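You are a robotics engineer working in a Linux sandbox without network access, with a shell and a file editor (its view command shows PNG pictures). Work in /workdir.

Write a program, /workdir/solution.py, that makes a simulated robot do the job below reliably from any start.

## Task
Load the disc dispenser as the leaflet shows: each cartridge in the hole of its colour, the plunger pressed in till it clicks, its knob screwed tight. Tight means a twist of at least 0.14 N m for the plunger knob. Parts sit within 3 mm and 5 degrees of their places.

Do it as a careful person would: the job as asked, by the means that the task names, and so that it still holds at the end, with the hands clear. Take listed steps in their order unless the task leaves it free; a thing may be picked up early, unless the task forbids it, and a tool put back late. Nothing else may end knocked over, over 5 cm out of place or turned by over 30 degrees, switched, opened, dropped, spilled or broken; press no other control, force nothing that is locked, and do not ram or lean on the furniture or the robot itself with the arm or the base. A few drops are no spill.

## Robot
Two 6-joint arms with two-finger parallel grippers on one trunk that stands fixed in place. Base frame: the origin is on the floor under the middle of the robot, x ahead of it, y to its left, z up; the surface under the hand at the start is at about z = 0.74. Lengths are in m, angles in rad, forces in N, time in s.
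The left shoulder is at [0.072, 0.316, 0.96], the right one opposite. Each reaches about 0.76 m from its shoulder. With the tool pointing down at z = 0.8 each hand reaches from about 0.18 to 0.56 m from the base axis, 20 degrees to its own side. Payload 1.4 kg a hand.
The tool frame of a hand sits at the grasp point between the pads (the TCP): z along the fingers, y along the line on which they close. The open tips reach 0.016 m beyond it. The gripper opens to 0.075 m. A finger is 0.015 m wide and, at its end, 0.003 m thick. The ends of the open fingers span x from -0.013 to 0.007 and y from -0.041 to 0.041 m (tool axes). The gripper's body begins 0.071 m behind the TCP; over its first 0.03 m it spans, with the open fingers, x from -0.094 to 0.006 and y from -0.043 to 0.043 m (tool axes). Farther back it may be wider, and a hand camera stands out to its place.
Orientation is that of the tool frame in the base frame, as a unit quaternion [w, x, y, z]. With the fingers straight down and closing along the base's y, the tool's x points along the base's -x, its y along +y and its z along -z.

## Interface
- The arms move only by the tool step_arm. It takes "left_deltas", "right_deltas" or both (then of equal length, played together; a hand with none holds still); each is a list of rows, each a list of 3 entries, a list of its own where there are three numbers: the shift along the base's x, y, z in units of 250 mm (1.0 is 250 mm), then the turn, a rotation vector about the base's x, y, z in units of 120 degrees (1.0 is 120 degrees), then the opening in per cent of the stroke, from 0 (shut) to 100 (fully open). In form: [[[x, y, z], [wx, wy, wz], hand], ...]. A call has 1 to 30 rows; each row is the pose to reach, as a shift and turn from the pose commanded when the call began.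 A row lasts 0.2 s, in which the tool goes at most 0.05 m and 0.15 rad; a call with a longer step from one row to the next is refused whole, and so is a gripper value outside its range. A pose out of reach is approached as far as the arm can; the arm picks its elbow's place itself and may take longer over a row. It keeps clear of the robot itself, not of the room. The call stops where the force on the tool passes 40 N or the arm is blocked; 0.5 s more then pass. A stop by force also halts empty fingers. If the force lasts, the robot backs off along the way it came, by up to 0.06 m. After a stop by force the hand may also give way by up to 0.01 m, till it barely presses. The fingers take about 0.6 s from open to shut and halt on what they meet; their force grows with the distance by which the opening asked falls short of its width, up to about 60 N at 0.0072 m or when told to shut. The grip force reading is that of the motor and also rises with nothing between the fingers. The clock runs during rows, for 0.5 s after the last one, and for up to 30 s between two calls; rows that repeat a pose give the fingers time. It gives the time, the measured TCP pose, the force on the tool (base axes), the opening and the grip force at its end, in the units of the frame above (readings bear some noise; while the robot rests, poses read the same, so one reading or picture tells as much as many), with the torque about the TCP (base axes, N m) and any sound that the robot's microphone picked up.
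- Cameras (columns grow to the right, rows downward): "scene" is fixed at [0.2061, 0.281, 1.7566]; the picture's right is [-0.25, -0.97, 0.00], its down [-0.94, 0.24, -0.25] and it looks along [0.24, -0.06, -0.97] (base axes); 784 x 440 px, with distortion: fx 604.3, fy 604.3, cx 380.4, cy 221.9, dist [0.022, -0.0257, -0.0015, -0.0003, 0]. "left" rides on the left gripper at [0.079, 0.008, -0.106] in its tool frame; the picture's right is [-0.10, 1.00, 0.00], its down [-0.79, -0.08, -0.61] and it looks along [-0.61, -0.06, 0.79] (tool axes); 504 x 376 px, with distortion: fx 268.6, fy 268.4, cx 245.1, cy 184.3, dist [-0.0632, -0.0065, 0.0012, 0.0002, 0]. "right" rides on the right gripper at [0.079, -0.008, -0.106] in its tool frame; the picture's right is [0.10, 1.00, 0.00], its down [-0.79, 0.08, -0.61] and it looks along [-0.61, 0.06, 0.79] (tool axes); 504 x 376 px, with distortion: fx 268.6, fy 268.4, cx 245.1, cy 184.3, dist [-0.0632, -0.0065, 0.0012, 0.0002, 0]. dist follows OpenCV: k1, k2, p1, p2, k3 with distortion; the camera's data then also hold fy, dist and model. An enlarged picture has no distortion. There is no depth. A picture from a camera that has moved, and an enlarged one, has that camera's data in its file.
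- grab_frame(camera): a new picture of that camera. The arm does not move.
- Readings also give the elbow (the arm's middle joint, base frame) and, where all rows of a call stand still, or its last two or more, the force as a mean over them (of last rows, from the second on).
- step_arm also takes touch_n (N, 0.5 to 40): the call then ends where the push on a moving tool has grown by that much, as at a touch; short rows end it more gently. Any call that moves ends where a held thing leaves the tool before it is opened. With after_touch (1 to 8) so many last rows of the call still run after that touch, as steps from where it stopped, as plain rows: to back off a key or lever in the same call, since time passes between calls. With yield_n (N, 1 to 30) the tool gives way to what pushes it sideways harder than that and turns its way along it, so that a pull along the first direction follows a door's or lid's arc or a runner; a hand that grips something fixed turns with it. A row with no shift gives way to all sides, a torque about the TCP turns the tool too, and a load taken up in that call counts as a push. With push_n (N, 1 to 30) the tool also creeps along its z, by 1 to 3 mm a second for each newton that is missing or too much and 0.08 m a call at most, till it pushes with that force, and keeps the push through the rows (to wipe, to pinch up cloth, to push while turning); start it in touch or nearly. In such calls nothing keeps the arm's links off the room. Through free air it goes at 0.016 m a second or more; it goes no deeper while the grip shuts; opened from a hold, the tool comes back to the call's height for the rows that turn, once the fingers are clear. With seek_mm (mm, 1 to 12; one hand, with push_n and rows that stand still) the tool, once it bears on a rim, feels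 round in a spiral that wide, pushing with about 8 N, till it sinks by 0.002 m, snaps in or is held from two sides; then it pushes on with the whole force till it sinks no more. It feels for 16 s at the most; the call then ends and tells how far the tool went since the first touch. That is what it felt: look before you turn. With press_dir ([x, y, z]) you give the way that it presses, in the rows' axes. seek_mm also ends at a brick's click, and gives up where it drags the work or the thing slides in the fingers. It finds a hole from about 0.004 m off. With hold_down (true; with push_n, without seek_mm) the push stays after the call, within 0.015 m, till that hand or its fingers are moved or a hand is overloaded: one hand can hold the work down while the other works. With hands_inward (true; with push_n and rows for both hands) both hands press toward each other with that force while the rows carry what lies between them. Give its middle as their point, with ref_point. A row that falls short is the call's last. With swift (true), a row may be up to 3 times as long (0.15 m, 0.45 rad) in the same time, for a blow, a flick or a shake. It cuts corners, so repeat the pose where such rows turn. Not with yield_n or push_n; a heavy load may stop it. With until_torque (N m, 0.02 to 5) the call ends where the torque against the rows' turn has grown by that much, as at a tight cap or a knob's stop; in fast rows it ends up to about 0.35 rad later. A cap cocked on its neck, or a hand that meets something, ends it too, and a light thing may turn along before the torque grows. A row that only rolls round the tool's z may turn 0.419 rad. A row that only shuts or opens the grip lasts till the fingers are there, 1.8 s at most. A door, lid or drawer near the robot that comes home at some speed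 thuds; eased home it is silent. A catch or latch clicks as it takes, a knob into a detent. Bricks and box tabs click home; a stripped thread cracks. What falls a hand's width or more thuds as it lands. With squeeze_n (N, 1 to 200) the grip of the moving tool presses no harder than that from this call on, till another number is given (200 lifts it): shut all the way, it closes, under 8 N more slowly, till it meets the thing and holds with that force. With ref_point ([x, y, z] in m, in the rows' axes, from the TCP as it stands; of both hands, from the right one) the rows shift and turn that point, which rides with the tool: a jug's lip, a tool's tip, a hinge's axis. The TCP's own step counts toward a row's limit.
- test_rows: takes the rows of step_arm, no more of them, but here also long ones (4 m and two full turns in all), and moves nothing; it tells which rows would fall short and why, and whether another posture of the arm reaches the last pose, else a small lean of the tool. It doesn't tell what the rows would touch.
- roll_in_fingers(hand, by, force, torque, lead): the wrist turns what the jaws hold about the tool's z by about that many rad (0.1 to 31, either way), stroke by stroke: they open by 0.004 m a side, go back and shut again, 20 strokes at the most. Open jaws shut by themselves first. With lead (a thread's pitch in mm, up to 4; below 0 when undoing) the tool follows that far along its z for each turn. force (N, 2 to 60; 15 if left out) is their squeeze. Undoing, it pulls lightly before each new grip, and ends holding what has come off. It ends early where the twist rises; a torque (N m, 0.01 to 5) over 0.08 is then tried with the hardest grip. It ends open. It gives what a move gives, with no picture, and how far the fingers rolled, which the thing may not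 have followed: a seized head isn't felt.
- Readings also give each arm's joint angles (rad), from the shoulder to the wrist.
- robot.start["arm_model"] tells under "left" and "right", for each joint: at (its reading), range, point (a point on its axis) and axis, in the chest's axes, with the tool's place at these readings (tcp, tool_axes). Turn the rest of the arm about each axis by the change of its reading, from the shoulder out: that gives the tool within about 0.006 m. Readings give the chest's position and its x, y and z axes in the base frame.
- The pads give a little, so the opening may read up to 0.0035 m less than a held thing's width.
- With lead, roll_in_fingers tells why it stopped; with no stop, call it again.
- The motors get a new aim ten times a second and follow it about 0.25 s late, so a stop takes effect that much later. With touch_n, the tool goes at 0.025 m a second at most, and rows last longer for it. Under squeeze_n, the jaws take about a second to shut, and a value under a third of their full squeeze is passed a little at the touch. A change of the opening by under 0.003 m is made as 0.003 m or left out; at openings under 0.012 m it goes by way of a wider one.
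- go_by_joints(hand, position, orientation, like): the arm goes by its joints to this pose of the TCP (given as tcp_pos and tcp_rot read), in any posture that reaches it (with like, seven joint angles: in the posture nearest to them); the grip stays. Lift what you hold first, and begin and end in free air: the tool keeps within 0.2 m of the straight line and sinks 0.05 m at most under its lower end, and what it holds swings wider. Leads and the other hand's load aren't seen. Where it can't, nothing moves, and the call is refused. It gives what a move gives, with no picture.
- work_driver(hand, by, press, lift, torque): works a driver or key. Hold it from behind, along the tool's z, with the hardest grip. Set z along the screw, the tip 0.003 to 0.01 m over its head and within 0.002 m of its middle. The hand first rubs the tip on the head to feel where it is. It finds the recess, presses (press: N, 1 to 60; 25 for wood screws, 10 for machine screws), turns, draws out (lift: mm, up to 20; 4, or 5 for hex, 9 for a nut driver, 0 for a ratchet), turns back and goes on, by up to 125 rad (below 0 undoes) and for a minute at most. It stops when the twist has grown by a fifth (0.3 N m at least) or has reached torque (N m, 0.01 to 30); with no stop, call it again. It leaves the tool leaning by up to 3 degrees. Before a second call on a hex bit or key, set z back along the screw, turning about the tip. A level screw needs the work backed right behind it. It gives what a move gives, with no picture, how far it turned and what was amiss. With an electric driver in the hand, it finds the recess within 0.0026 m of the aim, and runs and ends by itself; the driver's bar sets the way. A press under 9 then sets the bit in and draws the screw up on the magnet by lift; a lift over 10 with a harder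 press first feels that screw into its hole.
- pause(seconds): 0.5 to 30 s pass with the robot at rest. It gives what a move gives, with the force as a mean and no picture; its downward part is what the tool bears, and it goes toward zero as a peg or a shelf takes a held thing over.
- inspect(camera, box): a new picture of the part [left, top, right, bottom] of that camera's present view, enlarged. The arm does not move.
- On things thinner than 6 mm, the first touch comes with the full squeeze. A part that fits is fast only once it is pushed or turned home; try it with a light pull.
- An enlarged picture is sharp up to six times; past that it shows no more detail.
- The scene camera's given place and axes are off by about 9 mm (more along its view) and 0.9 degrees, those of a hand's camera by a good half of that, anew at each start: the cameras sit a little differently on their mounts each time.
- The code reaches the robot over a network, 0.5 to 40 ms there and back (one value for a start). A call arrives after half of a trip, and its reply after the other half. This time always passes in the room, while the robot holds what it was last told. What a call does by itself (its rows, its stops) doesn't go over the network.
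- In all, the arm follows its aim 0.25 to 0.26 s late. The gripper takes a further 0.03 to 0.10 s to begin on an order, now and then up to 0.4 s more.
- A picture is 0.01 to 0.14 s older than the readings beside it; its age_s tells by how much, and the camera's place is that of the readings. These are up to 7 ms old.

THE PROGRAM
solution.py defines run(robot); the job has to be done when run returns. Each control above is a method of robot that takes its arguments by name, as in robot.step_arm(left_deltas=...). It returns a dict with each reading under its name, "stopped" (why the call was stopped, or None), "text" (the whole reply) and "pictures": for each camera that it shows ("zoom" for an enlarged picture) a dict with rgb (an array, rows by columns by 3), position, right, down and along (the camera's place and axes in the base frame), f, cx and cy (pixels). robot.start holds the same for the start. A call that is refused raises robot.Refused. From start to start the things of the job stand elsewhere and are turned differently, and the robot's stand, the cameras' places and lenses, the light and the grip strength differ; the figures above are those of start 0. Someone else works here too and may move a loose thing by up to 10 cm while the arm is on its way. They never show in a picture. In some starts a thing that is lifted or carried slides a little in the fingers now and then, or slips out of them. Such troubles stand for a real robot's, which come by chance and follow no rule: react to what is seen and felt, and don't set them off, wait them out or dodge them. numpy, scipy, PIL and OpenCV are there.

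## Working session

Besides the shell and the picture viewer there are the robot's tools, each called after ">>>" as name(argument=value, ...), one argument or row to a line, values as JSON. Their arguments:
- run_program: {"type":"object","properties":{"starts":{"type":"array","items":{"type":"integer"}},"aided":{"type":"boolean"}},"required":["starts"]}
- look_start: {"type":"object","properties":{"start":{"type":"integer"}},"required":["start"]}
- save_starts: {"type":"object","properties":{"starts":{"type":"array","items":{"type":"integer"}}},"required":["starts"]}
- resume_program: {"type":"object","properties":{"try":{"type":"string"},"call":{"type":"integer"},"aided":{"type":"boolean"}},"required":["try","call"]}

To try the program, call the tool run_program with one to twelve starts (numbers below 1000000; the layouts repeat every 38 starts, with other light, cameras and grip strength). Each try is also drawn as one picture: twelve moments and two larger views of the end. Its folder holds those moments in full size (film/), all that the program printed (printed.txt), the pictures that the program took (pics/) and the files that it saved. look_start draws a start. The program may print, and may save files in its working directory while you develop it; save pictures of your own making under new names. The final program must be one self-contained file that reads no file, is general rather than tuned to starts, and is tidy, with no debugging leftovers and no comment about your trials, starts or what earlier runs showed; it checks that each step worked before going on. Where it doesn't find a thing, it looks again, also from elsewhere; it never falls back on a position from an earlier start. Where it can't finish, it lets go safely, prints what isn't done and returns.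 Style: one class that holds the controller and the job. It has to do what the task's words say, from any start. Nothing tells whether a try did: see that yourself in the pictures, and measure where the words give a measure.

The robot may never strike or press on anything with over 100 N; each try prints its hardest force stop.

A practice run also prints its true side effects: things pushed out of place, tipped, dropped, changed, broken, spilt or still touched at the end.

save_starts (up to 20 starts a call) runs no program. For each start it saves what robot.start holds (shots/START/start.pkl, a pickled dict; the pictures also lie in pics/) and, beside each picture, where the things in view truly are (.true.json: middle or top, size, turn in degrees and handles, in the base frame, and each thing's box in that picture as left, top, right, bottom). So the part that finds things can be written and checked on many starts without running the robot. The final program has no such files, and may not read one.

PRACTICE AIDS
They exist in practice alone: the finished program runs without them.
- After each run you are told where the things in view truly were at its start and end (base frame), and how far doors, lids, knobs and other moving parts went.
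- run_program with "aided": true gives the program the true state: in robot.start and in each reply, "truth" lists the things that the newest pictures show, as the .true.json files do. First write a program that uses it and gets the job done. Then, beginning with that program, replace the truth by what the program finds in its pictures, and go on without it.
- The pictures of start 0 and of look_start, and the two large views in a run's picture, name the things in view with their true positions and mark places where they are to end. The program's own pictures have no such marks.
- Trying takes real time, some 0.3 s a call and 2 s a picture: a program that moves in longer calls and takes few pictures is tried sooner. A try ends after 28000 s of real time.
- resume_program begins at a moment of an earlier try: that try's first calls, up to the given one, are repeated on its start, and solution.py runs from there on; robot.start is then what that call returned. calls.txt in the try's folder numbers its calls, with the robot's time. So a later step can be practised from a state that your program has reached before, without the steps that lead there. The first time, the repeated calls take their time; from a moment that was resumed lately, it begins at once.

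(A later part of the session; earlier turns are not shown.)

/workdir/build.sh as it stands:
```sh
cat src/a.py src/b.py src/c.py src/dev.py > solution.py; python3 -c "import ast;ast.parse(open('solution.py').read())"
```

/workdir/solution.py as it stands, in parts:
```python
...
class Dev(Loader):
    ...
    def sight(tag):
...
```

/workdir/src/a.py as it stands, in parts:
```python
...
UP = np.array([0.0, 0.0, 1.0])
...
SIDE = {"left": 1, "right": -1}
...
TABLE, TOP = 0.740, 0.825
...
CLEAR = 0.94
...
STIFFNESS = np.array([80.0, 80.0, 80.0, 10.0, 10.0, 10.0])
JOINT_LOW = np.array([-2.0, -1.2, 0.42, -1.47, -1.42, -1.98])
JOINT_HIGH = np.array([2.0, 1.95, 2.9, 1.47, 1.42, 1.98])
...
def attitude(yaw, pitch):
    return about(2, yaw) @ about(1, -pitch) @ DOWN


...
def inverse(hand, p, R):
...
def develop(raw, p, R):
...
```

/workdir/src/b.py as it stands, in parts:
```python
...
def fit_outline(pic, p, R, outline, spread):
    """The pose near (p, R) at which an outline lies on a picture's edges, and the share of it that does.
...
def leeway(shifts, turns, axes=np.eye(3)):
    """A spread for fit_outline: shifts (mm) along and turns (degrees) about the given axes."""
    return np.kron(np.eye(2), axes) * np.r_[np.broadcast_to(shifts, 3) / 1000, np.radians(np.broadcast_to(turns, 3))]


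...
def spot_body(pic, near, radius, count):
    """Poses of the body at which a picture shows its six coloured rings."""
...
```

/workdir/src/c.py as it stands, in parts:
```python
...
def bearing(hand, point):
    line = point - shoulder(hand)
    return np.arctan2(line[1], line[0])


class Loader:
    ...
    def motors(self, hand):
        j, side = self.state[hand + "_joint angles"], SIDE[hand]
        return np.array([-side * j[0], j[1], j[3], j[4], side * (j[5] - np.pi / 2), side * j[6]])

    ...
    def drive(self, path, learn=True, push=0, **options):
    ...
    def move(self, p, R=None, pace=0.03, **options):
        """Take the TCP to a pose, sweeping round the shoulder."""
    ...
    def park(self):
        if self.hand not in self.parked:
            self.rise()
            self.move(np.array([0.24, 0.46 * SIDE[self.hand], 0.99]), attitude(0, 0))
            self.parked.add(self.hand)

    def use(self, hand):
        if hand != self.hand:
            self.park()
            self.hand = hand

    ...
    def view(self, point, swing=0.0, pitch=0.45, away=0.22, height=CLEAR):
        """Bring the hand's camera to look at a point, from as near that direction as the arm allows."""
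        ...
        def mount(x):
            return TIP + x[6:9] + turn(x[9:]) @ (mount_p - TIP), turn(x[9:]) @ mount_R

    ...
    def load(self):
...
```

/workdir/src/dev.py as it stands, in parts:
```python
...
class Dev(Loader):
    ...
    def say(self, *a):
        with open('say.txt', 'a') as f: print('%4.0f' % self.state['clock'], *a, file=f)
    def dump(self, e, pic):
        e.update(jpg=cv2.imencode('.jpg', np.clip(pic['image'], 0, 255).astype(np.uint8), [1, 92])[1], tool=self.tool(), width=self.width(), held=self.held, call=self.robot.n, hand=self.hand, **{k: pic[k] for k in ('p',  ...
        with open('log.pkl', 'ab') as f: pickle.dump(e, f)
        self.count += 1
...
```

```bash
cd /workdir && cat runs/017_start4/say.txt | cut -c1-260; grep -n -i "stop" runs/017_start4/texts.txt | head; grep -i "force stop" -r runs/016_start*/printed.txt runs/016_start*/calls.txt | head
```

```text
   9 view 8.9 [-0.763  0.976  0.569  1.269  0.105  0.4  ] [-0.003  0.025 -0.076  0.145  0.004  0.007] [ 0.4551 -0.0576  0.8525] [-5.6  6.4] 0.99 [-6.5, 6.8, -6.5]
  10      10.0 [-0.763  0.976  0.557  1.269  0.105  0.4  ] [-0.003  0.025 -0.064  0.145  0.004  0.007] [ 0.449  -0.0527  0.8413] [-3.7  4.7] 0.99 [-5.4, 6.1, -6.0]
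  11      11.2 [-0.763  0.976  0.555  1.269  0.105  0.4  ] [-0.003  0.025 -0.062  0.145  0.004  0.007] [ 0.4493 -0.053   0.8418] [-3.8  4.8] 0.99 [-5.8, 5.1, -4.7]
  12      12.4 [-0.763  0.976  0.555  1.269  0.105  0.4  ] [-0.003  0.025 -0.062  0.145  0.004  0.007] [ 0.4493 -0.053   0.8417] [-3.8  4.8] 1.0 [-4.6, 4.6, -5.3]
  15 view 15.0 [-0.757 -0.024  2.086  0.38   0.021  0.023] [ 0.003  0.006  0.012 -0.024 -0.01  -0.008] [0.3676 0.0169 0.812 ] [ 8.1 -4.3] 0.21 [2.3, -3.1, 1.8]
  16      16.5 [-0.757 -0.024  2.089  0.367  0.021  0.023] [ 0.003  0.006  0.009 -0.011 -0.01  -0.008] [ 0.4342 -0.0359  0.8454] [-3.1  3.9] 1.0 [1.4, -2.7, 2.4]
  18      17.6 [-0.757 -0.024  2.096  0.367  0.021  0.023] [ 0.003  0.006  0.002 -0.011 -0.01  -0.008] [ 0.4429 -0.0428  0.8615] [-4.5  5.1] 1.0 [2.1, -2.7, 1.7]
  19      18.7 [-0.756 -0.024  2.096  0.367  0.021  0.023] [ 0.002  0.006  0.002 -0.011 -0.01  -0.008] [ 0.4432 -0.0425  0.8617] [-4.5  5.1] 1.0 [1.3, -3.5, 1.8]
  22 view 21.6 [-0.728  0.897  0.672  1.302 -0.098 -0.374] [-0.003  0.035 -0.043  0.045 -0.006 -0.005] [ 0.4648 -0.0606  0.867 ] [-8.5  8.3] 0.97 [-8.0, 7.8, -3.1]
  23      22.8 [-0.73   0.897  0.667  1.3   -0.098 -0.374] [-0.001  0.035 -0.038  0.047 -0.006 -0.005] [ 0.4492 -0.0497  0.8406] [-4.5  5. ] 0.99 [-7.8, 7.0, -4.1]
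  24      23.9 [-0.73   0.899  0.665  1.299 -0.098 -0.374] [-0.001  0.033 -0.036  0.048 -0.006 -0.005] [ 0.4497 -0.0501  0.8402] [-4.5  5. ] 0.99 [-8.6, 7.0, -4.3]
  25      25.1 [-0.728  0.899  0.661  1.3   -0.098 -0.374] [-0.003  0.033 -0.032  0.047 -0.006 -0.005] [ 0.4509 -0.0498  0.8414] [-4.6  5.1] 0.99 [-5.4, 4.9, -2.5]
  28 view 28.0 [-0.752 -0.005  2.075  0.354  0.01   0.021] [-0.007 -0.009  0.023  0.001  0.01   0.004] [ 0.4302 -0.036   0.841 ] [-2.8  3.6] 1.0 [4.0, -2.1, 2.7]
  29      29.2 [-0.752 -0.005  2.086  0.354  0.01   0.021] [-0.007 -0.009  0.012  0.001  0.01   0.004] [ 0.4414 -0.0444  0.8609] [-4.6  5. ] 1.0 [3.7, -1.6, 0.9]
  30      30.3 [-0.752 -0.005  2.086  0.354  0.01   0.021] [-0.007 -0.009  0.012  0.001  0.01   0.004] [ 0.4415 -0.0444  0.861 ] [-4.6  5.1] 1.0 [3.8, -1.5, 0.7]
  31      31.4 [-0.752 -0.005  2.086  0.354  0.01   0.021] [-0.007 -0.009  0.012  0.001  0.01   0.004] [ 0.4416 -0.0444  0.8611] [-4.6  5. ] 1.0 [3.6, -1.6, 0.9]
  34 view 34.3 [-0.763  1.004  0.452  1.288  0.11   0.407] [ 0.001  0.003  0.037  0.131 -0.     0.   ] [ 0.4721 -0.0743  0.8838] [-9.9 10.4] 0.99 [-7.8, 8.3, -4.8]
  36      35.6 [-0.763  1.023  0.44   1.173  0.11   0.407] [ 0.001 -0.016  0.049  0.246 -0.     0.   ] [ 0.5447 -0.1168  0.8445] [ 2.1 -6. ] 0.17 [-8.6, 9.0, -8.1]
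  37      37.4 [-0.763  1.056  0.506  1.199  0.115  0.407] [ 0.001 -0.049 -0.017  0.22  -0.005  0.   ] [ 0.4583 -0.0604  0.8579] [-6.1  6.7] 0.99 [3.6, -3.0, -1.2]
  38      38.5 [-0.763  1.051  0.497  1.185  0.115  0.407] [ 0.001 -0.044 -0.008  0.234 -0.005  0.   ] [ 0.4539 -0.0572  0.8441] [-4.4  5.3] 0.99 [6.7, -7.2, 0.9]
  38     REPLY 28 {'stopped': 'stopped in row 7 (left hand): the force on the tool passed its limit at 40 N (the readings are from after the stop); the commanded pose is now the measured one', 'stops so far': '2, the hardest at 40 N', 'stopped in row 7 (left h
  41     REPLY 29 {'stops so far': '2, the hardest at 40 N'}
  43 view 43.0 [-0.737  0.798  0.717  1.244 -0.028  0.014] [-0.008  0.013  0.12  -0.035  0.026 -0.004] [ 0.4462 -0.0463  0.8336] [-3.1  4. ] 1.0 [1.5, -2.0, 1.5]
  44      44.2 [-0.737  0.798  0.724  1.244 -0.028  0.014] [-0.008  0.013  0.113 -0.035  0.026 -0.004] [ 0.4523 -0.0511  0.8427] [-4.5  5.1] 1.0 [1.3, -2.4, 2.8]
  45      45.4 [-0.737  0.798  0.724  1.244 -0.028  0.014] [-0.008  0.013  0.113 -0.035  0.026 -0.004] [ 0.4523 -0.0512  0.8428] [-4.5  5.1] 1.0 [1.3, -0.8, 2.5]
  46      46.5 [-0.737  0.798  0.724  1.244 -0.028  0.014] [-0.008  0.013  0.113 -0.035  0.026 -0.004] [ 0.4523 -0.0512  0.843 ] [-4.5  5.1] 0.99 [1.6, -1.6, 2.8]
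  46     REPLY 34 {'stops so far': '2, the hardest at 40 N'}
  49 view 49.2 [-0.75  -0.042  2.035  0.379 -0.012  0.026] [-0.012  0.028  0.07  -0.023  0.033 -0.003] [ 0.4414 -0.0413  0.8558] [-4.1  4.6] 1.0 [2.8, -2.5, 2.4]
  50      50.4 [-0.75  -0.042  2.046  0.379 -0.012  0.026] [-0.012  0.028  0.059 -0.023  0.033 -0.003] [ 0.4444 -0.0434  0.8615] [-4.6  5. ] 1.0 [2.6, -3.5, 1.4]
  52      51.5 [-0.75  -0.042  2.046  0.379 -0.012  0.026] [-0.012  0.028  0.059 -0.023  0.033 -0.003] [ 0.4444 -0.0435  0.8616] [-4.6  5. ] 1.0 [2.5, -2.7, 2.0]
  53      52.6 [-0.75  -0.042  2.046  0.379 -0.012  0.026] [-0.012  0.028  0.059 -0.023  0.033 -0.003] [ 0.4445 -0.0437  0.8617] [-4.6  5. ] 1.0 [2.3, -2.2, 1.2]
  53     REPLY 39 {'stops so far': '2, the hardest at 40 N'}
  55 view 55.3 [-0.731  0.948  0.457  1.293 -0.026  0.009] [-0.018 -0.015  0.178  0.036  0.038  0.   ] [ 0.4754 -0.0729  0.8876] [-10.3   9.9] 0.99 [-7.6, 8.6, -5.7]
  57      56.6 [-0.731  0.956  0.459  1.192 -0.026  0.009] [-0.018 -0.023  0.176  0.137  0.038  0.   ] [ 0.5052 -0.1013  0.8675] [ 0.9 -1.6] 0.15 [-8.3, 7.8, -7.4]
  58      57.8 [-0.733  0.956  0.494  1.192 -0.026  0.009] [-0.016 -0.023  0.141  0.137  0.038  0.   ] [ 0.467  -0.0683  0.8719] [-7.8  8. ] 1.0 [-17.4, 16.3, -13.3]
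  59      58.7 [-0.731  0.99   0.522  1.216 -0.025  0.007] [-0.018 -0.057  0.113  0.113  0.037  0.002] [ 0.453  -0.0538  0.8442] [-4.   4.5] 0.99 [5.4, -4.8, 0.9]
169:stops so far: 2, the hardest at 40 N
170:stopped in row 7 (left hand): the force on the tool passed its limit at 40 N (the readings are from after the stop); the commanded pose is now the measured one
192:stops so far: 2, the hardest at 40 N
214:stops so far: 2, the hardest at 40 N
236:stops so far: 2, the hardest at 40 N
```

```bash
cd /workdir && cat > dev/e11.py <<'E'
def run(robot):
    x = Dev(robot)
    for hand in SIDE: x.use(hand)
    x.park(); x.use('left')
    near = np.array([0.445, -0.045, TOP])
    x.view(near, 0, 0.5); q0 = x.motors('left')
    out = []
    def series(tag):
        t0 = time.time(); s = []
        for k in range(7):
            raw = robot.inspect(camera='left', box=[0, 0, 504, 376])
            z = raw['pictures']['zoom']
            s.append(dict(clock=raw.get('clock'), text=raw['text'], **z))
            time.sleep(0.2 if k < 4 else 0.6)
        out.append((tag, x.state['clock'], x.motors('left'), x.aim['left'].copy(), s))
    for change in ([0, 0, 0.6, 0, 0, 0], [0, -0.6, 0, 0, 0, 0], [0, 0, 0, -0.6, 0, 0], [0, -0.6, 0.9, -0.5, 0, 0], [0, 0.35, -0.55, 0.3, 0, 0]):
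        change = np.array(change, float)
        if change[2] == 0.6: change[2] = -0.6
        for n in (5, 15):
            x.drive(np.linspace(q0, q0 + change, 9)[1:], learn=False)
            x.state.update(robot.pause(seconds=1.5))
            x.drive(np.linspace(q0 + change, q0, n + 1)[1:], learn=False)
            series((change.tolist(), n))
    pickle.dump(out, open('lag.pkl', 'wb'))
    x.say(q0)
E
cat src/a.py src/b.py src/c.py src/dev.py dev/e11.py > solution.py
```

```text
(no output)
```

>>> run_program(
  starts=[4],
)

```text
start 4: the program ran to its end; ended at 119 s after 103 calls; force stops 0; side effects: none; picture: runs/018_start4/film.png
truly, at the start (base frame, m): dispenser body middle [0.448, -0.018, 0.782], turned 135.0 degrees; disc cartridge middle [0.561, 0.154, 0.787], turned -99.0 degrees; disc cartridge middle [0.524, 0.205, 0.787], turned -99.0 degrees; disc cartridge middle [0.555, 0.11, 0.787], turned -99.0 degrees; disc cartridge middle [0.51, 0.116, 0.787], turned -99.0 degrees; disc cartridge middle [0.568, 0.199, 0.787], turned -99.0 degrees; disc cartridge middle [0.517, 0.161, 0.787], turned -99.0 degrees; dispenser plunger middle [0.626, -0.203, 0.803], turned -128.0 degrees; plunger knob middle [0.54, -0.188, 0.755], turned 69.0 degrees
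truly, at the end (base frame, m): dispenser body middle [0.448, -0.018, 0.782], turned 135.0 degrees; disc cartridge middle [0.561, 0.154, 0.787], turned -99.0 degrees; disc cartridge middle [0.524, 0.205, 0.787], turned -99.0 degrees; disc cartridge middle [0.555, 0.11, 0.787], turned -99.0 degrees; disc cartridge middle [0.51, 0.116, 0.787], turned -99.0 degrees; disc cartridge middle [0.568, 0.199, 0.787], turned -99.0 degrees; disc cartridge middle [0.517, 0.161, 0.787], turned -99.0 degrees; dispenser plunger middle [0.626, -0.203, 0.803], turned -128.0 degrees; plunger knob middle [0.54, -0.188, 0.755], turned 69.0 degrees; cartridge block middle [0.539, 0.157, 0.757], turned -99.0 degrees; plunger block middle [0.626, -0.203, 0.76], turned -128.0 degrees; leaflet middle [0.795, -0.001, 0.873], turned -86.0 degrees
```

```bash
cd /workdir && cat runs/018_start4/say.txt; cat > dev/t6.py <<'E'
import pickle
exec(open('src/a.py').read());exec(open('src/b.py').read())
np.set_printoptions(precision=3, suppress=True, linewidth=170)
D=pickle.load(open('runs/018_start4/lag.pkl','rb'))
print(D[0][4][0]['text'])
near=np.array([0.445,-0.045,TOP])
for tag,clock,q,aim,s in D:
    print(tag,clock,q,aim-q)
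    prev=None;rows=[]
    for z in s[::-1]:
        pic=develop(z,np.array(z['position']),np.array([z['right'],z['down'],z['along']]).T)
        if prev is None:
            p,R=spot_body(dict(pic,p=pic['p']-0.02*UP),near,.06,1)[0]; p=p+.02*UP
        else: p,R=prev
        for k in range(3): p,R,sh=fit_outline(pic,p,R,body_outline,leeway([6,6,10],[5,5,3]))
        prev=p,R
        rows.append((z['clock'],z['age_s'],np.array(z['position'])*1000,p*1000,np.degrees(R[:2,2]),round(sh,2)))
    for r in rows[::-1]: print('   ',r[0],r[1],(r[2]-rows[0][2]).round(1),(r[3]-rows[0][3]).round(1),(r[4]-rows[0][4]).round(1),r[5])
E
python3 dev/t6.py
```

```text
 117 [-0.752   0.457   1.461   0.73    0.0102  0.021 ]
0.85 times; it has an f, cx and cy of its own
([0.0, 0.0, -0.6, 0.0, 0.0, 0.0], 5) 16.6 [-0.75   0.461  1.477  0.73   0.     0.026] [-0.002 -0.003 -0.009 -0.     0.009 -0.006]
    None 0.034 [0.2 0.3 0. ] [ 0.4  0.4 -0.2] [-0.  0.] 0.99
    None 0.045 [0.1 0.  0. ] [ 0.2 -0.1 -0.1] [-0.  0.] 0.99
    None 0.045 [0.1 0.  0. ] [ 0.1 -0.  -0.1] [-0.  0.] 0.99
    None 0.033 [0.1 0.  0. ] [ 0.1 -0.  -0.1] [-0.  0.] 0.99
    None 0.043 [0. 0. 0.] [-0. -0. -0.] [-0.  0.] 0.99
    None 0.045 [0. 0. 0.] [ 0. -0. -0.] [-0.  0.] 0.99
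    None 0.023 [0. 0. 0.] [0. 0. 0.] [0. 0.] 0.99
([0.0, 0.0, -0.6, 0.0, 0.0, 0.0], 15) 28.5 [-0.752  0.476  1.475  0.737  0.003  0.03 ] [-0.    -0.018 -0.007 -0.007  0.006 -0.01 ]
    None 0.023 [-0.1  0.1 -0.2] [0. 0. 0.] [-0.  0.] 0.98
    None 0.034 [-0.1  0.1 -0.2] [ 0.  0. -0.] [-0.  0.] 0.99
    None 0.045 [-0.1  0.1 -0.1] [0.  0.  0.1] [-0.  0.] 0.99
    None 0.022 [ 0.   0.1 -0.1] [0.1 0.  0.1] [-0.1 -0. ] 0.98
    None 0.032 [ 0.   0.  -0.1] [ 0.1 -0.   0. ] [-0. -0.] 0.99
    None 0.044 [0. 0. 0.] [ 0.1 -0.1  0. ] [-0. -0.] 0.98
    None 0.032 [0. 0. 0.] [0. 0. 0.] [0. 0.] 0.99
([0.0, -0.6, 0.0, 0.0, 0.0, 0.0], 5) 39.6 [-0.747  0.456  1.482  0.721  0.003  0.023] [-0.005  0.011 -0.021  0.009  0.006 -0.003]
    None 0.03 [ 0.3  0.  -0.4] [-0.2  0.2 -0.4] [ 0.1 -0. ] 0.99
    None 0.041 [ 0.   0.2 -0.3] [-0.2  0.2 -0.3] [ 0.1 -0. ] 0.99
    None 0.018 [-0.1  0.2 -0.2] [-0.2  0.2 -0.2] [ 0. -0.] 0.99
    None 0.019 [0. 0. 0.] [-0. -0. -0.] [-0.  0.] 0.99
    None 0.039 [0.  0.1 0. ] [-0.1  0.1  0.1] [-0. -0.] 0.99
    None 0.018 [0. 0. 0.] [-0. -0. -0.] [-0.  0.] 0.99
    None 0.019 [0. 0. 0.] [0. 0. 0.] [0. 0.] 0.99
([0.0, -0.6, 0.0, 0.0, 0.0, 0.0], 15) 51.5 [-0.745  0.459  1.478  0.723  0.     0.023] [-0.007  0.008 -0.017  0.007  0.009 -0.003]
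    None 0.029 [ 0.2  0.  -0.3] [ 0.1 -0.  -0.1] [-0.1 -0. ] 0.99
    None 0.04 [ 0.   0.1 -0.2] [ 0.  -0.  -0.1] [0. 0.] 0.99
    None 0.017 [ 0.   0.1 -0.1] [ 0. -0.  0.] [0. 0.] 0.99
    None 0.028 [ 0.   0.1 -0.1] [ 0. -0. -0.] [-0.  0.] 0.99
    None 0.038 [ 0.   0.1 -0.1] [ 0.1 -0.  -0.1] [-0.  0.] 0.99
    None 0.04 [ 0.   0.  -0.1] [ 0. -0. -0.] [0. 0.] 0.99
    None 0.018 [0. 0. 0.] [0. 0. 0.] [0. 0.] 0.99
([0.0, 0.0, 0.0, -0.6, 0.0, 0.0], 5) 61.6 [-0.75   0.459  1.468  0.726  0.002  0.028] [-0.002 -0.001 -0.007  0.008  0.007 -0.008]
    None 0.014 [ 0.1 -0.1 -0.1] [0.  0.  0.1] [-0.  0.] 0.99
    None 0.014 [ 0.   0.  -0.1] [0. 0. 0.] [-0.  0.] 0.99
    None 0.035 [ 0.   0.  -0.1] [-0.   0.1  0. ] [-0.  0.] 0.99
    None 0.045 [0. 0. 0.] [0.  0.  0.1] [-0.  0.] 0.99
    None 0.023 [0. 0. 0.] [0.  0.  0.1] [-0.  0.] 0.99
    None 0.024 [0. 0. 0.] [0.  0.  0.1] [0. 0.] 0.99
    None 0.013 [0. 0. 0.] [0. 0. 0.] [0. 0.] 0.99
([0.0, 0.0, 0.0, -0.6, 0.0, 0.0], 15) 73.5 [-0.752  0.457  1.468  0.724  0.003  0.03 ] [-0.     0.001 -0.007  0.01   0.006 -0.01 ]
    None 0.013 [ 0.  -0.1  0. ] [ 0.  -0.1  0. ] [-0.  0.] 0.99
    None 0.023 [ 0.  -0.1  0. ] [-0.  -0.1  0. ] [0. 0.] 0.99
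    None 0.034 [0. 0. 0.] [-0.  0.  0.] [0. 0.] 1.0
    None 0.044 [0. 0. 0.] [-0. -0.  0.] [ 0. -0.] 0.99
    None 0.022 [0. 0. 0.] [-0. -0.  0.] [0. 0.] 0.99
    None 0.033 [0. 0. 0.] [ 0. -0. -0.] [-0.  0.] 0.99
    None 0.045 [0. 0. 0.] [0. 0. 0.] [0. 0.] 0.99
([0.0, -0.6, 0.9, -0.5, 0.0, 0.0], 5) 83.4 [-0.745  0.443  1.482  0.719  0.     0.014] [-0.007  0.024 -0.028  0.015  0.009  0.006]
    None 0.04 [ 0.2 -0.3 -0.2] [-0.1 -0.2 -0. ] [-0.  -0.1] 0.99
    None 0.017 [ 0.  -0.1 -0.1] [ 0.  -0.3  0.1] [-0.1 -0. ] 0.99
    None 0.018 [ 0.   0.1 -0.1] [-0. -0.  0.] [ 0. -0.] 0.99
    None 0.028 [ 0.   0.1 -0.1] [-0.  0.  0.] [ 0. -0.] 0.99
    None 0.015 [ 0.   0.1 -0.1] [ 0.  -0.  -0.1] [-0. -0.] 0.99
    None 0.027 [ 0.   0.  -0.1] [ 0.  -0.1 -0.1] [-0. -0.] 0.99
    None 0.029 [0. 0. 0.] [0. 0. 0.] [0. 0.] 0.99
([0.0, -0.6, 0.9, -0.5, 0.0, 0.0], 15) 95.3 [-0.747  0.45   1.47   0.726  0.003  0.016] [-0.005  0.017 -0.016  0.008  0.006  0.004]
    None 0.029 [ 0.   0.2 -0.1] [-0.   0.1 -0.1] [-0. -0.] 0.99
    None 0.039 [ 0.   0.1 -0.1] [-0. -0. -0.] [ 0. -0.] 1.0
    None 0.027 [ 0.   0.1 -0.1] [ 0.  0. -0.] [-0. -0.] 1.0
    None 0.027 [ 0.   0.1 -0.1] [-0.  0. -0.] [ 0. -0.] 1.0
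    None 0.038 [ 0.   0.1 -0.1] [ 0.   0.  -0.1] [-0. -0.] 1.0
    None 0.016 [0.  0.1 0. ] [ 0.  0. -0.] [0. 0.] 1.0
    None 0.028 [0. 0. 0.] [0. 0. 0.] [0. 0.] 1.0
([0.0, 0.35, -0.55, 0.3, 0.0, 0.0], 5) 105.2 [-0.75   0.459  1.461  0.735  0.012  0.023] [-0.002 -0.011  0.007 -0.009 -0.003 -0.003]
    None 0.022 [0. 0. 0.] [-0.1  0.1  0.1] [ 0. -0.] 1.0
    None 0.043 [0. 0. 0.] [-0.1  0.   0. ] [ 0. -0.] 0.99
    None 0.044 [0. 0. 0.] [-0.1  0.   0. ] [ 0. -0.] 1.0
    None 0.021 [0. 0. 0.] [-0.   0.   0.1] [0. 0.] 1.0
    None 0.021 [0. 0. 0.] [-0.1  0.   0.1] [ 0. -0.] 1.0
    None 0.043 [0. 0. 0.] [-0.  0.  0.] [ 0. -0.] 1.0
    None 0.045 [0. 0. 0.] [0. 0. 0.] [0. 0.] 0.99
([0.0, 0.35, -0.55, 0.3, 0.0, 0.0], 15) 117.1 [-0.752  0.463  1.468  0.73   0.012  0.024] [-0.    -0.015 -0.    -0.004 -0.003 -0.004]
    None 0.022 [ 0.   0.  -0.1] [-0.1  0.   0. ] [-0. -0.] 0.99
    None 0.032 [ 0.   0.  -0.1] [-0.1  0.   0. ] [0. 0.] 0.99
    None 0.033 [ 0.   0.  -0.1] [-0.1  0.  -0. ] [-0.  0.] 0.99
    None 0.043 [ 0.   0.  -0.1] [-0.  0. -0.] [-0.  0.] 0.99
    None 0.03 [ 0.   0.  -0.1] [-0.  0. -0.] [-0.  0.] 0.98
    None 0.042 [0. 0. 0.] [-0. -0.  0.] [-0.  0.] 0.99
    None 0.044 [0. 0. 0.] [0. 0. 0.] [0. 0.] 0.99
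```

```bash
cd /workdir && cat > dev/e12.py <<'E'
def run(robot):
    x = Dev(robot)
    for hand in SIDE: x.use(hand)
    x.park(); x.use('left')
    near = np.array([0.445, -0.045, TOP])
    out = []
    def series(tag):
        s = []
        for k in range(5):
            raw = robot.inspect(camera='left', box=[0, 0, 504, 376])
            s.append(dict(clock=raw.get('clock'), text=raw['text'], **raw['pictures']['zoom']))
            time.sleep(0.3 if k < 2 else 0.9)
        out.append((tag, x.state['clock'], x.motors('left'), x.aim['left'].copy(), s))
    def pose(pitch):
        R = attitude(bearing('left', near), pitch); sight = R @ [-0.35, 0, 0.94]
        p = near - sight * max(0.22, 0.15 / -sight[2]) - R @ x.mount['left'][0]; p[2] = max(p[2], CLEAR)
        return p, R
    def go(pitch, n):
        q0, q1 = x.motors('left'), inverse('left', *pose(pitch))
        x.drive(np.linspace(q0, q1, n + 1)[1:], learn=False)
    x.move(*pose(0.7))
    for pitch in (0.4, 0.3, 0.22, 0.15):
        x.move(*pose(pitch), learn=False); series(('in', pitch))
        x.move(*pose(0.7), learn=False); series(('out', pitch))
    for pitch, n in ((0.3, 7), (0.15, 7), (0.15, 22)):
        go(pitch, n); series(('in joint', pitch, n))
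        go(0.7, n); series(('out joint', pitch, n))
    pickle.dump(out, open('lag.pkl', 'wb'))
E
cat src/a.py src/b.py src/c.py src/dev.py dev/e12.py > solution.py
```

```text
(no output)
```

>>> run_program(
  starts=[4],
)

```text
start 4: the program ran to its end; ended at 100 s after 87 calls; force stops 0; side effects: none; picture: runs/019_start4/film.png
truly, at the start (base frame, m): dispenser body middle [0.448, -0.018, 0.782], turned 135.0 degrees; disc cartridge middle [0.561, 0.154, 0.787], turned -99.0 degrees; disc cartridge middle [0.524, 0.205, 0.787], turned -99.0 degrees; disc cartridge middle [0.555, 0.11, 0.787], turned -99.0 degrees; disc cartridge middle [0.51, 0.116, 0.787], turned -99.0 degrees; disc cartridge middle [0.568, 0.199, 0.787], turned -99.0 degrees; disc cartridge middle [0.517, 0.161, 0.787], turned -99.0 degrees; dispenser plunger middle [0.626, -0.203, 0.803], turned -128.0 degrees; plunger knob middle [0.54, -0.188, 0.755], turned 69.0 degrees
truly, at the end (base frame, m): dispenser body middle [0.41, -0.095, 0.782], turned 135.0 degrees; disc cartridge middle [0.561, 0.154, 0.787], turned -99.0 degrees; disc cartridge middle [0.524, 0.205, 0.787], turned -99.0 degrees; disc cartridge middle [0.555, 0.11, 0.787], turned -99.0 degrees; disc cartridge middle [0.51, 0.116, 0.787], turned -99.0 degrees; disc cartridge middle [0.568, 0.199, 0.787], turned -99.0 degrees; disc cartridge middle [0.517, 0.161, 0.787], turned -99.0 degrees; dispenser plunger middle [0.626, -0.203, 0.803], turned -128.0 degrees; plunger knob middle [0.54, -0.188, 0.755], turned 69.0 degrees; cartridge block middle [0.539, 0.157, 0.757], turned -99.0 degrees; plunger block middle [0.626, -0.203, 0.76], turned -128.0 degrees; leaflet middle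 [0.795, -0.001, 0.873], turned -86.0 degrees
```

```bash
cd /workdir && sed -i "s#runs/018_start4#runs/019_start4#; s#rows.append((z\['clock'\],z\['age_s'\]#rows.append((z['clock'],z['age_s']#" dev/t6.py && python3 dev/t6.py
```

```text
0.85 times; it has an f, cx and cy of its own
('in', 0.4) 10.5 [-0.742  0.623  1.166  0.951 -0.002  0.01 ] [-0.004  0.015 -0.011  0.003  0.003  0.001]
    None 0.031 [ 0.   0.  -0.2] [ 0.  -0.  -0.1] [0.  0.1] 0.99
    None 0.042 [-0.1  0.1 -0.1] [ 0.  -0.  -0.1] [-0.   0.1] 0.99
    None 0.019 [ 0.   0.1 -0.1] [ 0.1 -0.  -0.1] [-0.  0.] 1.0
    None 0.022 [ 0.   0.1 -0.1] [ 0.1  0.  -0.1] [0.  0.1] 0.99
    None 0.034 [0. 0. 0.] [0. 0. 0.] [0. 0.] 1.0
('out', 0.4) 16.1 [-0.761 -0.012  2.094  0.356  0.021  0.023] [ 0.002 -0.007  0.003 -0.003 -0.001  0.   ]
    None 0.04 [0. 0. 0.] [-0.1  0.1  0.1] [-0. -0.] 0.93
    None 0.017 [0. 0. 0.] [-0.2  0.1  0.1] [ 0. -0.] 0.92
    None 0.018 [0. 0. 0.] [-0.1  0.1  0. ] [ 0. -0.] 0.92
    None 0.041 [0. 0. 0.] [-0.1  0.1  0. ] [ 0. -0.] 0.93
    None 0.043 [0. 0. 0.] [0. 0. 0.] [0. 0.] 0.93
('in', 0.3) 21.8 [-0.742  0.813  0.869  1.187 -0.004  0.01 ] [-0.003  0.012 -0.048  0.013  0.003  0.   ]
    None 0.015 [-2.3  2.2 -3.9] [ 0.8 -0.1  2.2] [-0.5  0.3] 0.99
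    None 0.026 [ 0.   0.1 -0.1] [-0.   0.  -0.1] [-0.1  0.1] 0.99
    None 0.037 [0. 0. 0.] [ 0.  -0.1 -0. ] [-0.1  0.1] 1.0
    None 0.039 [0. 0. 0.] [ 0.  -0.1 -0. ] [-0.   0.1] 1.0
    None 0.019 [0. 0. 0.] [0. 0. 0.] [0. 0.] 0.99
('out', 0.3) 27.5 [-0.761 -0.021  2.089  0.367  0.024  0.028] [ 0.002  0.002  0.008 -0.014 -0.004 -0.005]
    None 0.024 [-0.1 -0.2  0.1] [-0.2 -0.4 -0. ] [-0.  0.] 0.92
    None 0.035 [ 0.  -0.1  0.1] [-0.1 -0.1  0. ] [ 0. -0.] 0.92
    None 0.012 [0. 0. 0.] [-0.  -0.  -0.1] [-0. -0.] 0.91
    None 0.015 [0. 0. 0.] [ 0.1 -0.1 -0.1] [-0. -0.] 0.93
    None 0.037 [0. 0. 0.] [0. 0. 0.] [0. 0.] 0.93
('in', 0.22) 33.5 [-0.74   1.08   0.3    1.271 -0.004  0.012] [-0.004  0.052 -0.065  0.288  0.002 -0.002]
    None 0.034 [ 10.4 -11.2  84.7] [23.2 -8.9 22.1] [-9.6 -1.4] 0.04
    None 0.045 [ 14.3 -14.6  83.8] [ 14.9 -11.9  23.7] [-7.3 -1.3] 0.06
    None 0.032 [ 16.2 -16.1  74.5] [  8.4 -11.6  20.5] [-6.9 -2.1] 0.05
    None 0.038 [ 5.9 -5.2 14.6] [ 12.8 -11.4  25.5] [-3.8  3.5] 0.67
    None 0.017 [0. 0. 0.] [0. 0. 0.] [0. 0.] 0.67
('out', 0.22) 41.6 [-0.738  1.379  0.     1.248  0.     0.016] [0. 0. 0. 0. 0. 0.]Traceback (most recent call last):
  File "/workdir/dev/t6.py", line 13, in <module>
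    p,R=spot_body(dict(pic,p=pic['p']-0.02*UP),near,.06,1)[0]; p=p+.02*UP
        ~~~~~~~~~~~~~~~~~~~~~~~~~~~~~~~~~~~~~~~~~~~~~~~~~~^^^
IndexError: list index out of range
```

```bash
cd /workdir && grep -v "^right_\|^chest\|width\|finger_f\|allow\|elbow:" runs/019_start4/texts.txt | cut -c1-230 | sed -n 40,200p; python3 -c "
import pickle
s=pickle.load(open('shots/4/start.pkl','rb'))
import json;print(s['arm_model']['left'])"
```

```text
left_wrist_force: [-5.2, 6.0, -4.2]
left_moment: [-0.03, 0.03, -0.03]
left_joint angles: [0.742, 0.813, 0.0, 0.869, 1.187, 1.567, 0.01]
## 7 step_arm {'left_deltas': 9}
clock: 27.5
left_tcp_pos: [0.3376, 0.039, 0.9487]
left_tcp_rot: [0.325, 0.332, 0.877, -0.123]
left_wrist_force: [0.7, -2.0, 1.4]
left_moment: [0.01, 0.06, 0.0]
left_joint angles: [0.761, -0.021, 0.0, 2.089, 0.367, 1.595, 0.028]
## 8 step_arm {'left_deltas': 10}
clock: 33.5
left_tcp_pos: [0.4699, -0.0763, 0.9567]
left_tcp_rot: [0.225, 0.346, 0.906, -0.091]
left_wrist_force: [-3.0, 2.2, -2.6]
left_moment: [-1.03, -1.08, 0.0]
left_joint angles: [0.74, 1.08, 0.0, 0.3, 1.271, 1.567, 0.012]
## 9 step_arm {'left_deltas': 13}
clock: 41.6
left_tcp_pos: [0.4947, -0.0961, 0.885]
left_tcp_rot: [0.237, 0.342, 0.905, -0.094]
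left_wrist_force: [-4.9, 4.8, -3.4]
left_moment: [0.05, 0.02, 0.01]
left_joint angles: [0.738, 1.379, 0.0, 0.0, 1.248, 1.571, 0.016]
stops so far: 1
stopped in row 13 (left hand): the arm was blocked; the commanded pose is now the measured one
## 10 step_arm {'left_deltas': 9}
clock: 47.3
left_tcp_pos: [0.4161, -0.0289, 0.9463]
left_tcp_rot: [0.093, 0.354, 0.93, -0.037]
left_wrist_force: [-5.8, 6.1, -1.4]
left_moment: [-0.02, -0.01, 0.05]
left_joint angles: [0.745, 1.025, 0.0, 0.407, 1.51, 1.573, 0.016]
stops so far: 1
## 11 step_arm {'left_deltas': 10}
clock: 53.1
left_tcp_pos: [0.3355, 0.0435, 0.9429]
left_tcp_rot: [0.317, 0.332, 0.881, -0.117]
left_wrist_force: [-1.5, 0.8, -1.2]
left_moment: [0.04, 0.07, 0.08]
left_joint angles: [0.759, -0.021, 0.0, 2.103, 0.37, 1.6, 0.028]
stops so far: 1
## 12 step_arm {'left_deltas': 11}
clock: 59.3
left_tcp_pos: [0.4223, -0.0328, 0.9462]
left_tcp_rot: [0.146, 0.355, 0.922, -0.055]
left_wrist_force: [-3.4, 4.3, -2.1]
left_moment: [-0.01, -0.02, 0.0]
left_joint angles: [0.744, 0.813, 0.0, 0.81, 1.203, 1.574, 0.009]
stops so far: 1
## 13 step_arm {'left_deltas': 11}
clock: 65.3
left_tcp_pos: [0.3389, 0.0391, 0.9481]
left_tcp_rot: [0.326, 0.333, 0.877, -0.12]
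left_wrist_force: [1.8, -2.7, 1.3]
left_moment: [0.09, 0.04, 0.01]
left_joint angles: [0.763, -0.017, 0.0, 2.089, 0.363, 1.6, 0.024]
stops so far: 1
## 14 step_arm {'left_deltas': 11}
clock: 71.6
left_tcp_pos: [0.4651, -0.0738, 0.9484]
left_tcp_rot: [0.212, 0.349, 0.909, -0.084]
left_wrist_force: [-7.0, 6.7, -6.2]
left_moment: [-1.11, -1.23, -0.03]
left_joint angles: [0.744, 1.047, 0.0, 0.394, 1.239, 1.571, 0.01]
stops so far: 1
## 15 step_arm {'left_deltas': 13}
clock: 78.9
left_tcp_pos: [0.4017, -0.0157, 0.9432]
left_tcp_rot: [0.464, 0.31, 0.812, -0.17]
left_wrist_force: [4.1, -3.7, -0.2]
left_moment: [0.06, 0.06, 0.02]
left_joint angles: [0.757, 0.145, 0.0, 2.152, -0.19, 1.606, 0.007]
stops so far: 1
## 16 step_arm {'left_deltas': 28}
clock: 88.4
left_tcp_pos: [0.4696, -0.0757, 0.905]
left_tcp_rot: [0.196, 0.347, 0.914, -0.075]
left_wrist_force: [-2.1, 1.5, -3.2]
left_moment: [0.03, 0.04, -0.01]
left_joint angles: [0.742, 1.065, 0.0, 0.531, 1.124, 1.576, 0.016]
stops so far: 1
## 17 step_arm {'left_deltas': 28}
clock: 97.9
left_tcp_pos: [0.4006, -0.0144, 0.9355]
left_tcp_rot: [0.461, 0.307, 0.815, -0.17]
left_wrist_force: [1.5, -2.5, -1.8]
left_moment: [0.03, 0.05, 0.06]
left_joint angles: [0.757, 0.154, 0.0, 2.168, -0.208, 1.607, 0.016]
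stops so far: 1
{'at': [-0.65467, 0.08308, 0.0, 1.72892, 1.34373, 1.58197, -0.64507], 'range': [[-2.58309, 3.01942], [-1.53589, 2.05949], [0.0, 0.0], [0.03491, 3.05433], [-1.53589, 1.53589], [0.03491, 3.10669], [-2.05949, 2.05949]], 'point': [[0.06, 0.3, -0.0409], [0.0759, 0.3122, 0.0], [0.0759, 0.3122, 0.0], [0.0933, 0.3255, 0.2631], [0.2933, 0.4791, 0.2628], [0.3238, 0.5025, 0.1882], [0.2918, 0.4785, 0.1535]], 'axis': [[0.0, 0.0, -1.0], [-0.609, 0.7932, 0.0], [0.0, 0.0, 0.0], [-0.609, 0.7932, 0.0], [-0.609, 0.7932, 0.0], [0.7931, 0.6089, -0.0143], [0.0182, -0.0001, 0.9998]], 'slides': [False, False, False, False, False, False, False], 'tcp': [0.2455, 0.4781, 0.0233], 'tool_axes': [[-0.9998, -0.0095, 0.0182], [-0.0095, 1.0, 0.0003], [-0.0182, 0.0001, -0.9998]]}
```

View /workdir/runs/019_start4/film.png

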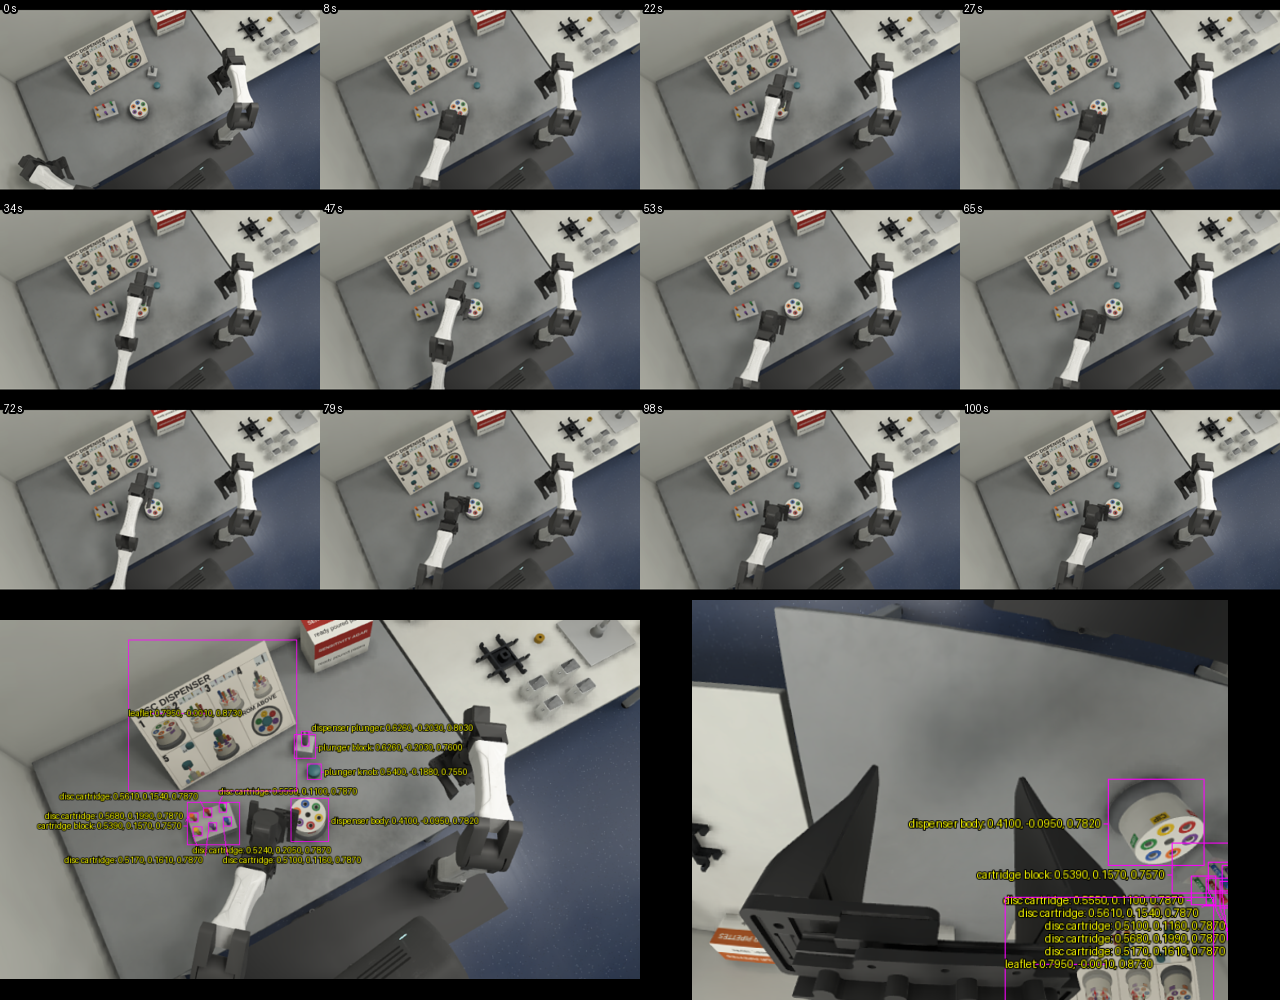

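```bash
cd /workdir && sed -i 's/JOINT_LOW = np.array(\[-2.0, -1.2, 0.42/JOINT_LOW = np.array([-2.0, -1.2, 0.8/' src/a.py && sh build.sh && time python3 dev/t3.py
```

```text
0 l25:0    l25:0    l25:0    l25:0    l25:0    l25:0    l45:1    r40:1    [(2.6, -10), (2.2, -55)] [ 0.602 -0.109] [0.419 0.122]
1 l55:2    l50:1    l45:1    r50:2    r60:4    r45:1    r45:1    r40:1    [(1.5, -55), (2.1, -55)] [ 0.561 -0.188] [ 0.567 -0.06 ]
2 l30:0    l25:0    l25:0    l25:0    l30:0    l35:1    r30:1    r25:0    [(2.6, -25), (2.6, -40)] [ 0.52  -0.341] [0.453 0.01 ]
3 l30:0    l30:0    l30:0    l25:0    l25:0    l25:0    r30:1    r20:0    [(2.6, -25), (2.6, -15)] [ 0.429 -0.221] [ 0.436 -0.008]
4 l35:0    l30:0    l35:0    l25:0    l35:0    l35:0    r45:1    r25:0    [(2.6, -40), (2.6, -15)] [ 0.54  -0.188] [ 0.448 -0.018]
5 l25:0    l25:0    l25:0    l25:0    l25:0    l25:0    r30:1    r25:0    [(2.6, -10), (2.6, -35)] [ 0.483 -0.244] [0.421 0.041]
6 l40:1    l35:0    l30:0    l25:0    l30:0    l35:0    r45:1    r20:0    [(2.5, -50), (2.6, -10)] [ 0.446 -0.173] [ 0.45  -0.039]
7 l35:0    l30:0    l25:0    l25:0    l25:0    l30:0    r40:1    r35:0    [(2.6, -35), (2.3, -55)] [ 0.496 -0.272] [0.484 0.044]
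8 l45:1    l50:2    r55:3    r55:2    l50:2    l45:1    r35:1    r30:0    [(1.6, -55), (2.4, -50)] [ 0.316 -0.124] [ 0.539 -0.075]
9 l30:0    l35:0    l40:1    l35:0    l35:0    l25:0    r35:1    l35:1    [(2.6, -55), (2.6, -10)] [0.559 0.081] [ 0.406 -0.077]
10 l35:0    l30:0    l40:1    l30:0    l40:1    l35:0    r30:1    r20:0    [(2.6, -35), (2.6, -10)] [ 0.433 -0.291] [ 0.377 -0.081]
11 l25:0    l25:0    l25:0    l25:0    l25:0    l25:0    l55:2    r40:1    [(2.6, -10), (2.5, -45)] [ 0.592 -0.122] [0.439 0.047]
12 l45:1    l40:1    l35:0    l30:0    l35:0    l45:1    r40:1    l45:9    [(2.3, -55), (2.4, -55)] [0.637 0.086] [ 0.511 -0.01 ]
13 l45:1    l40:1    l35:0    l30:0    l35:0    l40:1    r35:1    r45:2    [(2.3, -55), (2.6, -10)] [ 0.567 -0.046] [ 0.419 -0.104]
14 r30:1    r35:0    r35:0    r30:0    r40:1    r25:0    r25:0    r45:7    [(1.7, -55), (2.6, -10)] [0.579 0.015] [ 0.49  -0.118]
15 l35:0    l30:0    l30:0    l35:0    l40:1    l40:1    l35:0    r50:7    [(2.5, -55), (1.4, -55)] [ 0.434 -0.211] [0.542 0.101]
16 l40:1    l35:0    l30:0    l25:0    l30:0    l35:0    l35:0    l45:3    [(2.5, -45), (0.3, -55)] [ 0.478 -0.151] [0.554 0.155]
17 l35:0    l40:1    l45:1    l45:1    l40:1    l35:0    r40:1    r30:0    [(2.2, -55), (2.6, -25)] [ 0.582 -0.31 ] [ 0.485 -0.061]
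18 l30:0    l30:0    l35:0    l40:1    l40:1    l35:0    l50:2    r55:1018 [(2.4, -50), (1.3, -55)] [ 0.685 -0.105] [0.548 0.102]
19 l35:0    l30:0    l35:0    l40:1    l40:1    l30:0    l35:0    r30:1    [(2.5, -55), (2.4, -50)] [ 0.483 -0.334] [0.49  0.001]
20 r30:1    r30:0    r30:0    r35:0    r40:1    r35:0    r35:0    r30:0    [(0, 0), (2.6, -50)] [ 0.528 -0.222] [ 0.565 -0.348]
21 l25:0    l25:0    l25:0    l25:0    l25:0    l20:0    r25:1    r20:0    [(2.6, -10), (2.6, -10)] [ 0.348 -0.275] [0.384 0.031]
22 l40:1    l35:0    l40:1    l40:1    l35:0    l35:0    r30:1    r35:0    [(2.5, -55), (2.6, -10)] [ 0.588 -0.137] [ 0.422 -0.075]
23 l35:0    l35:0    l40:1    l45:1    l45:1    r30:1    r25:0    r45:2    [(2.2, -55), (2.6, -10)] [ 0.547 -0.059] [ 0.427 -0.118]
24 l35:0    l25:0    l25:0    l30:0    l35:0    l40:1    r45:1    r40:1    [(2.5, -45), (2.1, -55)] [ 0.608 -0.263] [0.505 0.04 ]
25 l35:0    l40:1    l35:0    l30:0    l25:0    l30:0    r55:2    l40:1    [(2.5, -45), (1.5, -55)] [ 0.492 -0.055] [0.533 0.098]
26 l45:1    l50:2    l60:3    r50:2    l45:2    l45:1    r35:1    r30:0    [(1.7, -55), (2.4, -55)] [ 0.358 -0.127] [ 0.537 -0.065]
27 r40:1    r40:1    r40:1    r35:0    r45:1    l45:1    r40:1    r35:0    [(2.1, -55), (2.3, -55)] [ 0.595 -0.314] [ 0.523 -0.02 ]
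28 l45:1    l35:0    l40:1    l45:1    l45:1    l40:1    r30:1    r40:1    [(2.2, -55), (2.6, -10)] [ 0.598 -0.148] [ 0.408 -0.127]
29 l45:1    l45:1    l50:2    l60:5    l55:2    l50:2    l50:2    r45:2    [(1.7, -55), (1.9, -55)] [ 0.451 -0.281] [ 0.577 -0.018]
30 l40:1    l50:2    l45:1    l40:1    l35:0    l35:0    l40:1    r50:12   [(2.2, -55), (1.1, -55)] [ 0.605 -0.277] [0.574 0.092]
31 l25:0    l30:0    l35:0    l30:0    l35:0    l25:0    r50:2    l45:2    [(2.6, -20), (2.6, -10)] [0.627 0.101] [ 0.423 -0.019]
32 l40:1    l30:0    l40:1    l30:0    l40:1    l35:0    r25:1    r20:0    [(2.6, -10), (2.6, -15)] [ 0.447 -0.334] [0.388 0.045]
33 l30:0    l30:0    l25:0    l25:0    l25:0    l25:0    r30:1    r35:0    [(2.6, -10), (2.6, -20)] [ 0.612 -0.255] [0.431 0.005]
34 l25:0    l25:0    l25:0    l25:0    l25:0    l25:0    r25:1    r30:0    [(2.6, -10), (2.6, -10)] [ 0.527 -0.057] [ 0.358 -0.014]
35 l30:0    l25:0    l30:0    l35:0    l40:1    l40:1    r40:1    r20:0    [(2.5, -50), (2.6, -10)] [ 0.441 -0.178] [ 0.43  -0.062]
36 l30:0    l30:0    l35:0    l45:1    l40:1    l35:0    r30:1    r25:0    [(2.4, -55), (2.6, -45)] [ 0.373 -0.041] [ 0.483 -0.023]
37 l35:0    l30:0    l30:0    l35:0    l40:1    l40:1    r40:1    r25:0    [(2.4, -50), (2.6, -40)] [ 0.465 -0.302] [ 0.476 -0.02 ]
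real	0m41.597s
user	0m41.361s
sys	0m0.164s
```

```bash
cd /workdir && python3 - <<'E'
import cv2,numpy as np,pickle
ims=[]
for s in (1,8,12,18,20,21,29,30,34):
    d=pickle.load(open(f'shots/{s}/start.pkl','rb'));z=d['pictures']['scene']
    R=np.array([z['right'],z['down'],z['along']]).T
    X,Y=np.meshgrid(np.linspace(0.95,0.1,340),np.linspace(0.7,-0.7,560),indexing='ij')
    P=(np.stack([X,Y,0*X+0.74],-1)-z['position'])@R
    uv=(P[...,:2]/P[...,2:]*z['f']+[z['cx'],z['cy']]).astype(np.float32)
    im=cv2.remap(z['rgb'][...,::-1].copy(),uv,None,cv2.INTER_LINEAR)
    for x in np.arange(0.2,0.95,.1):
        for y in np.arange(-.6,.61,.1): cv2.circle(im,(int((0.7-y)*400),int((0.95-x)*400)),1,(0,0,255),-1)
    cv2.putText(im,str(s),(5,25),0,.8,(0,0,255),2);ims.append(im)
cv2.imwrite('v/b.png',np.vstack([np.hstack(ims[i:i+3]) for i in (0,3,6)]))
E
```

```text
(no output)
```

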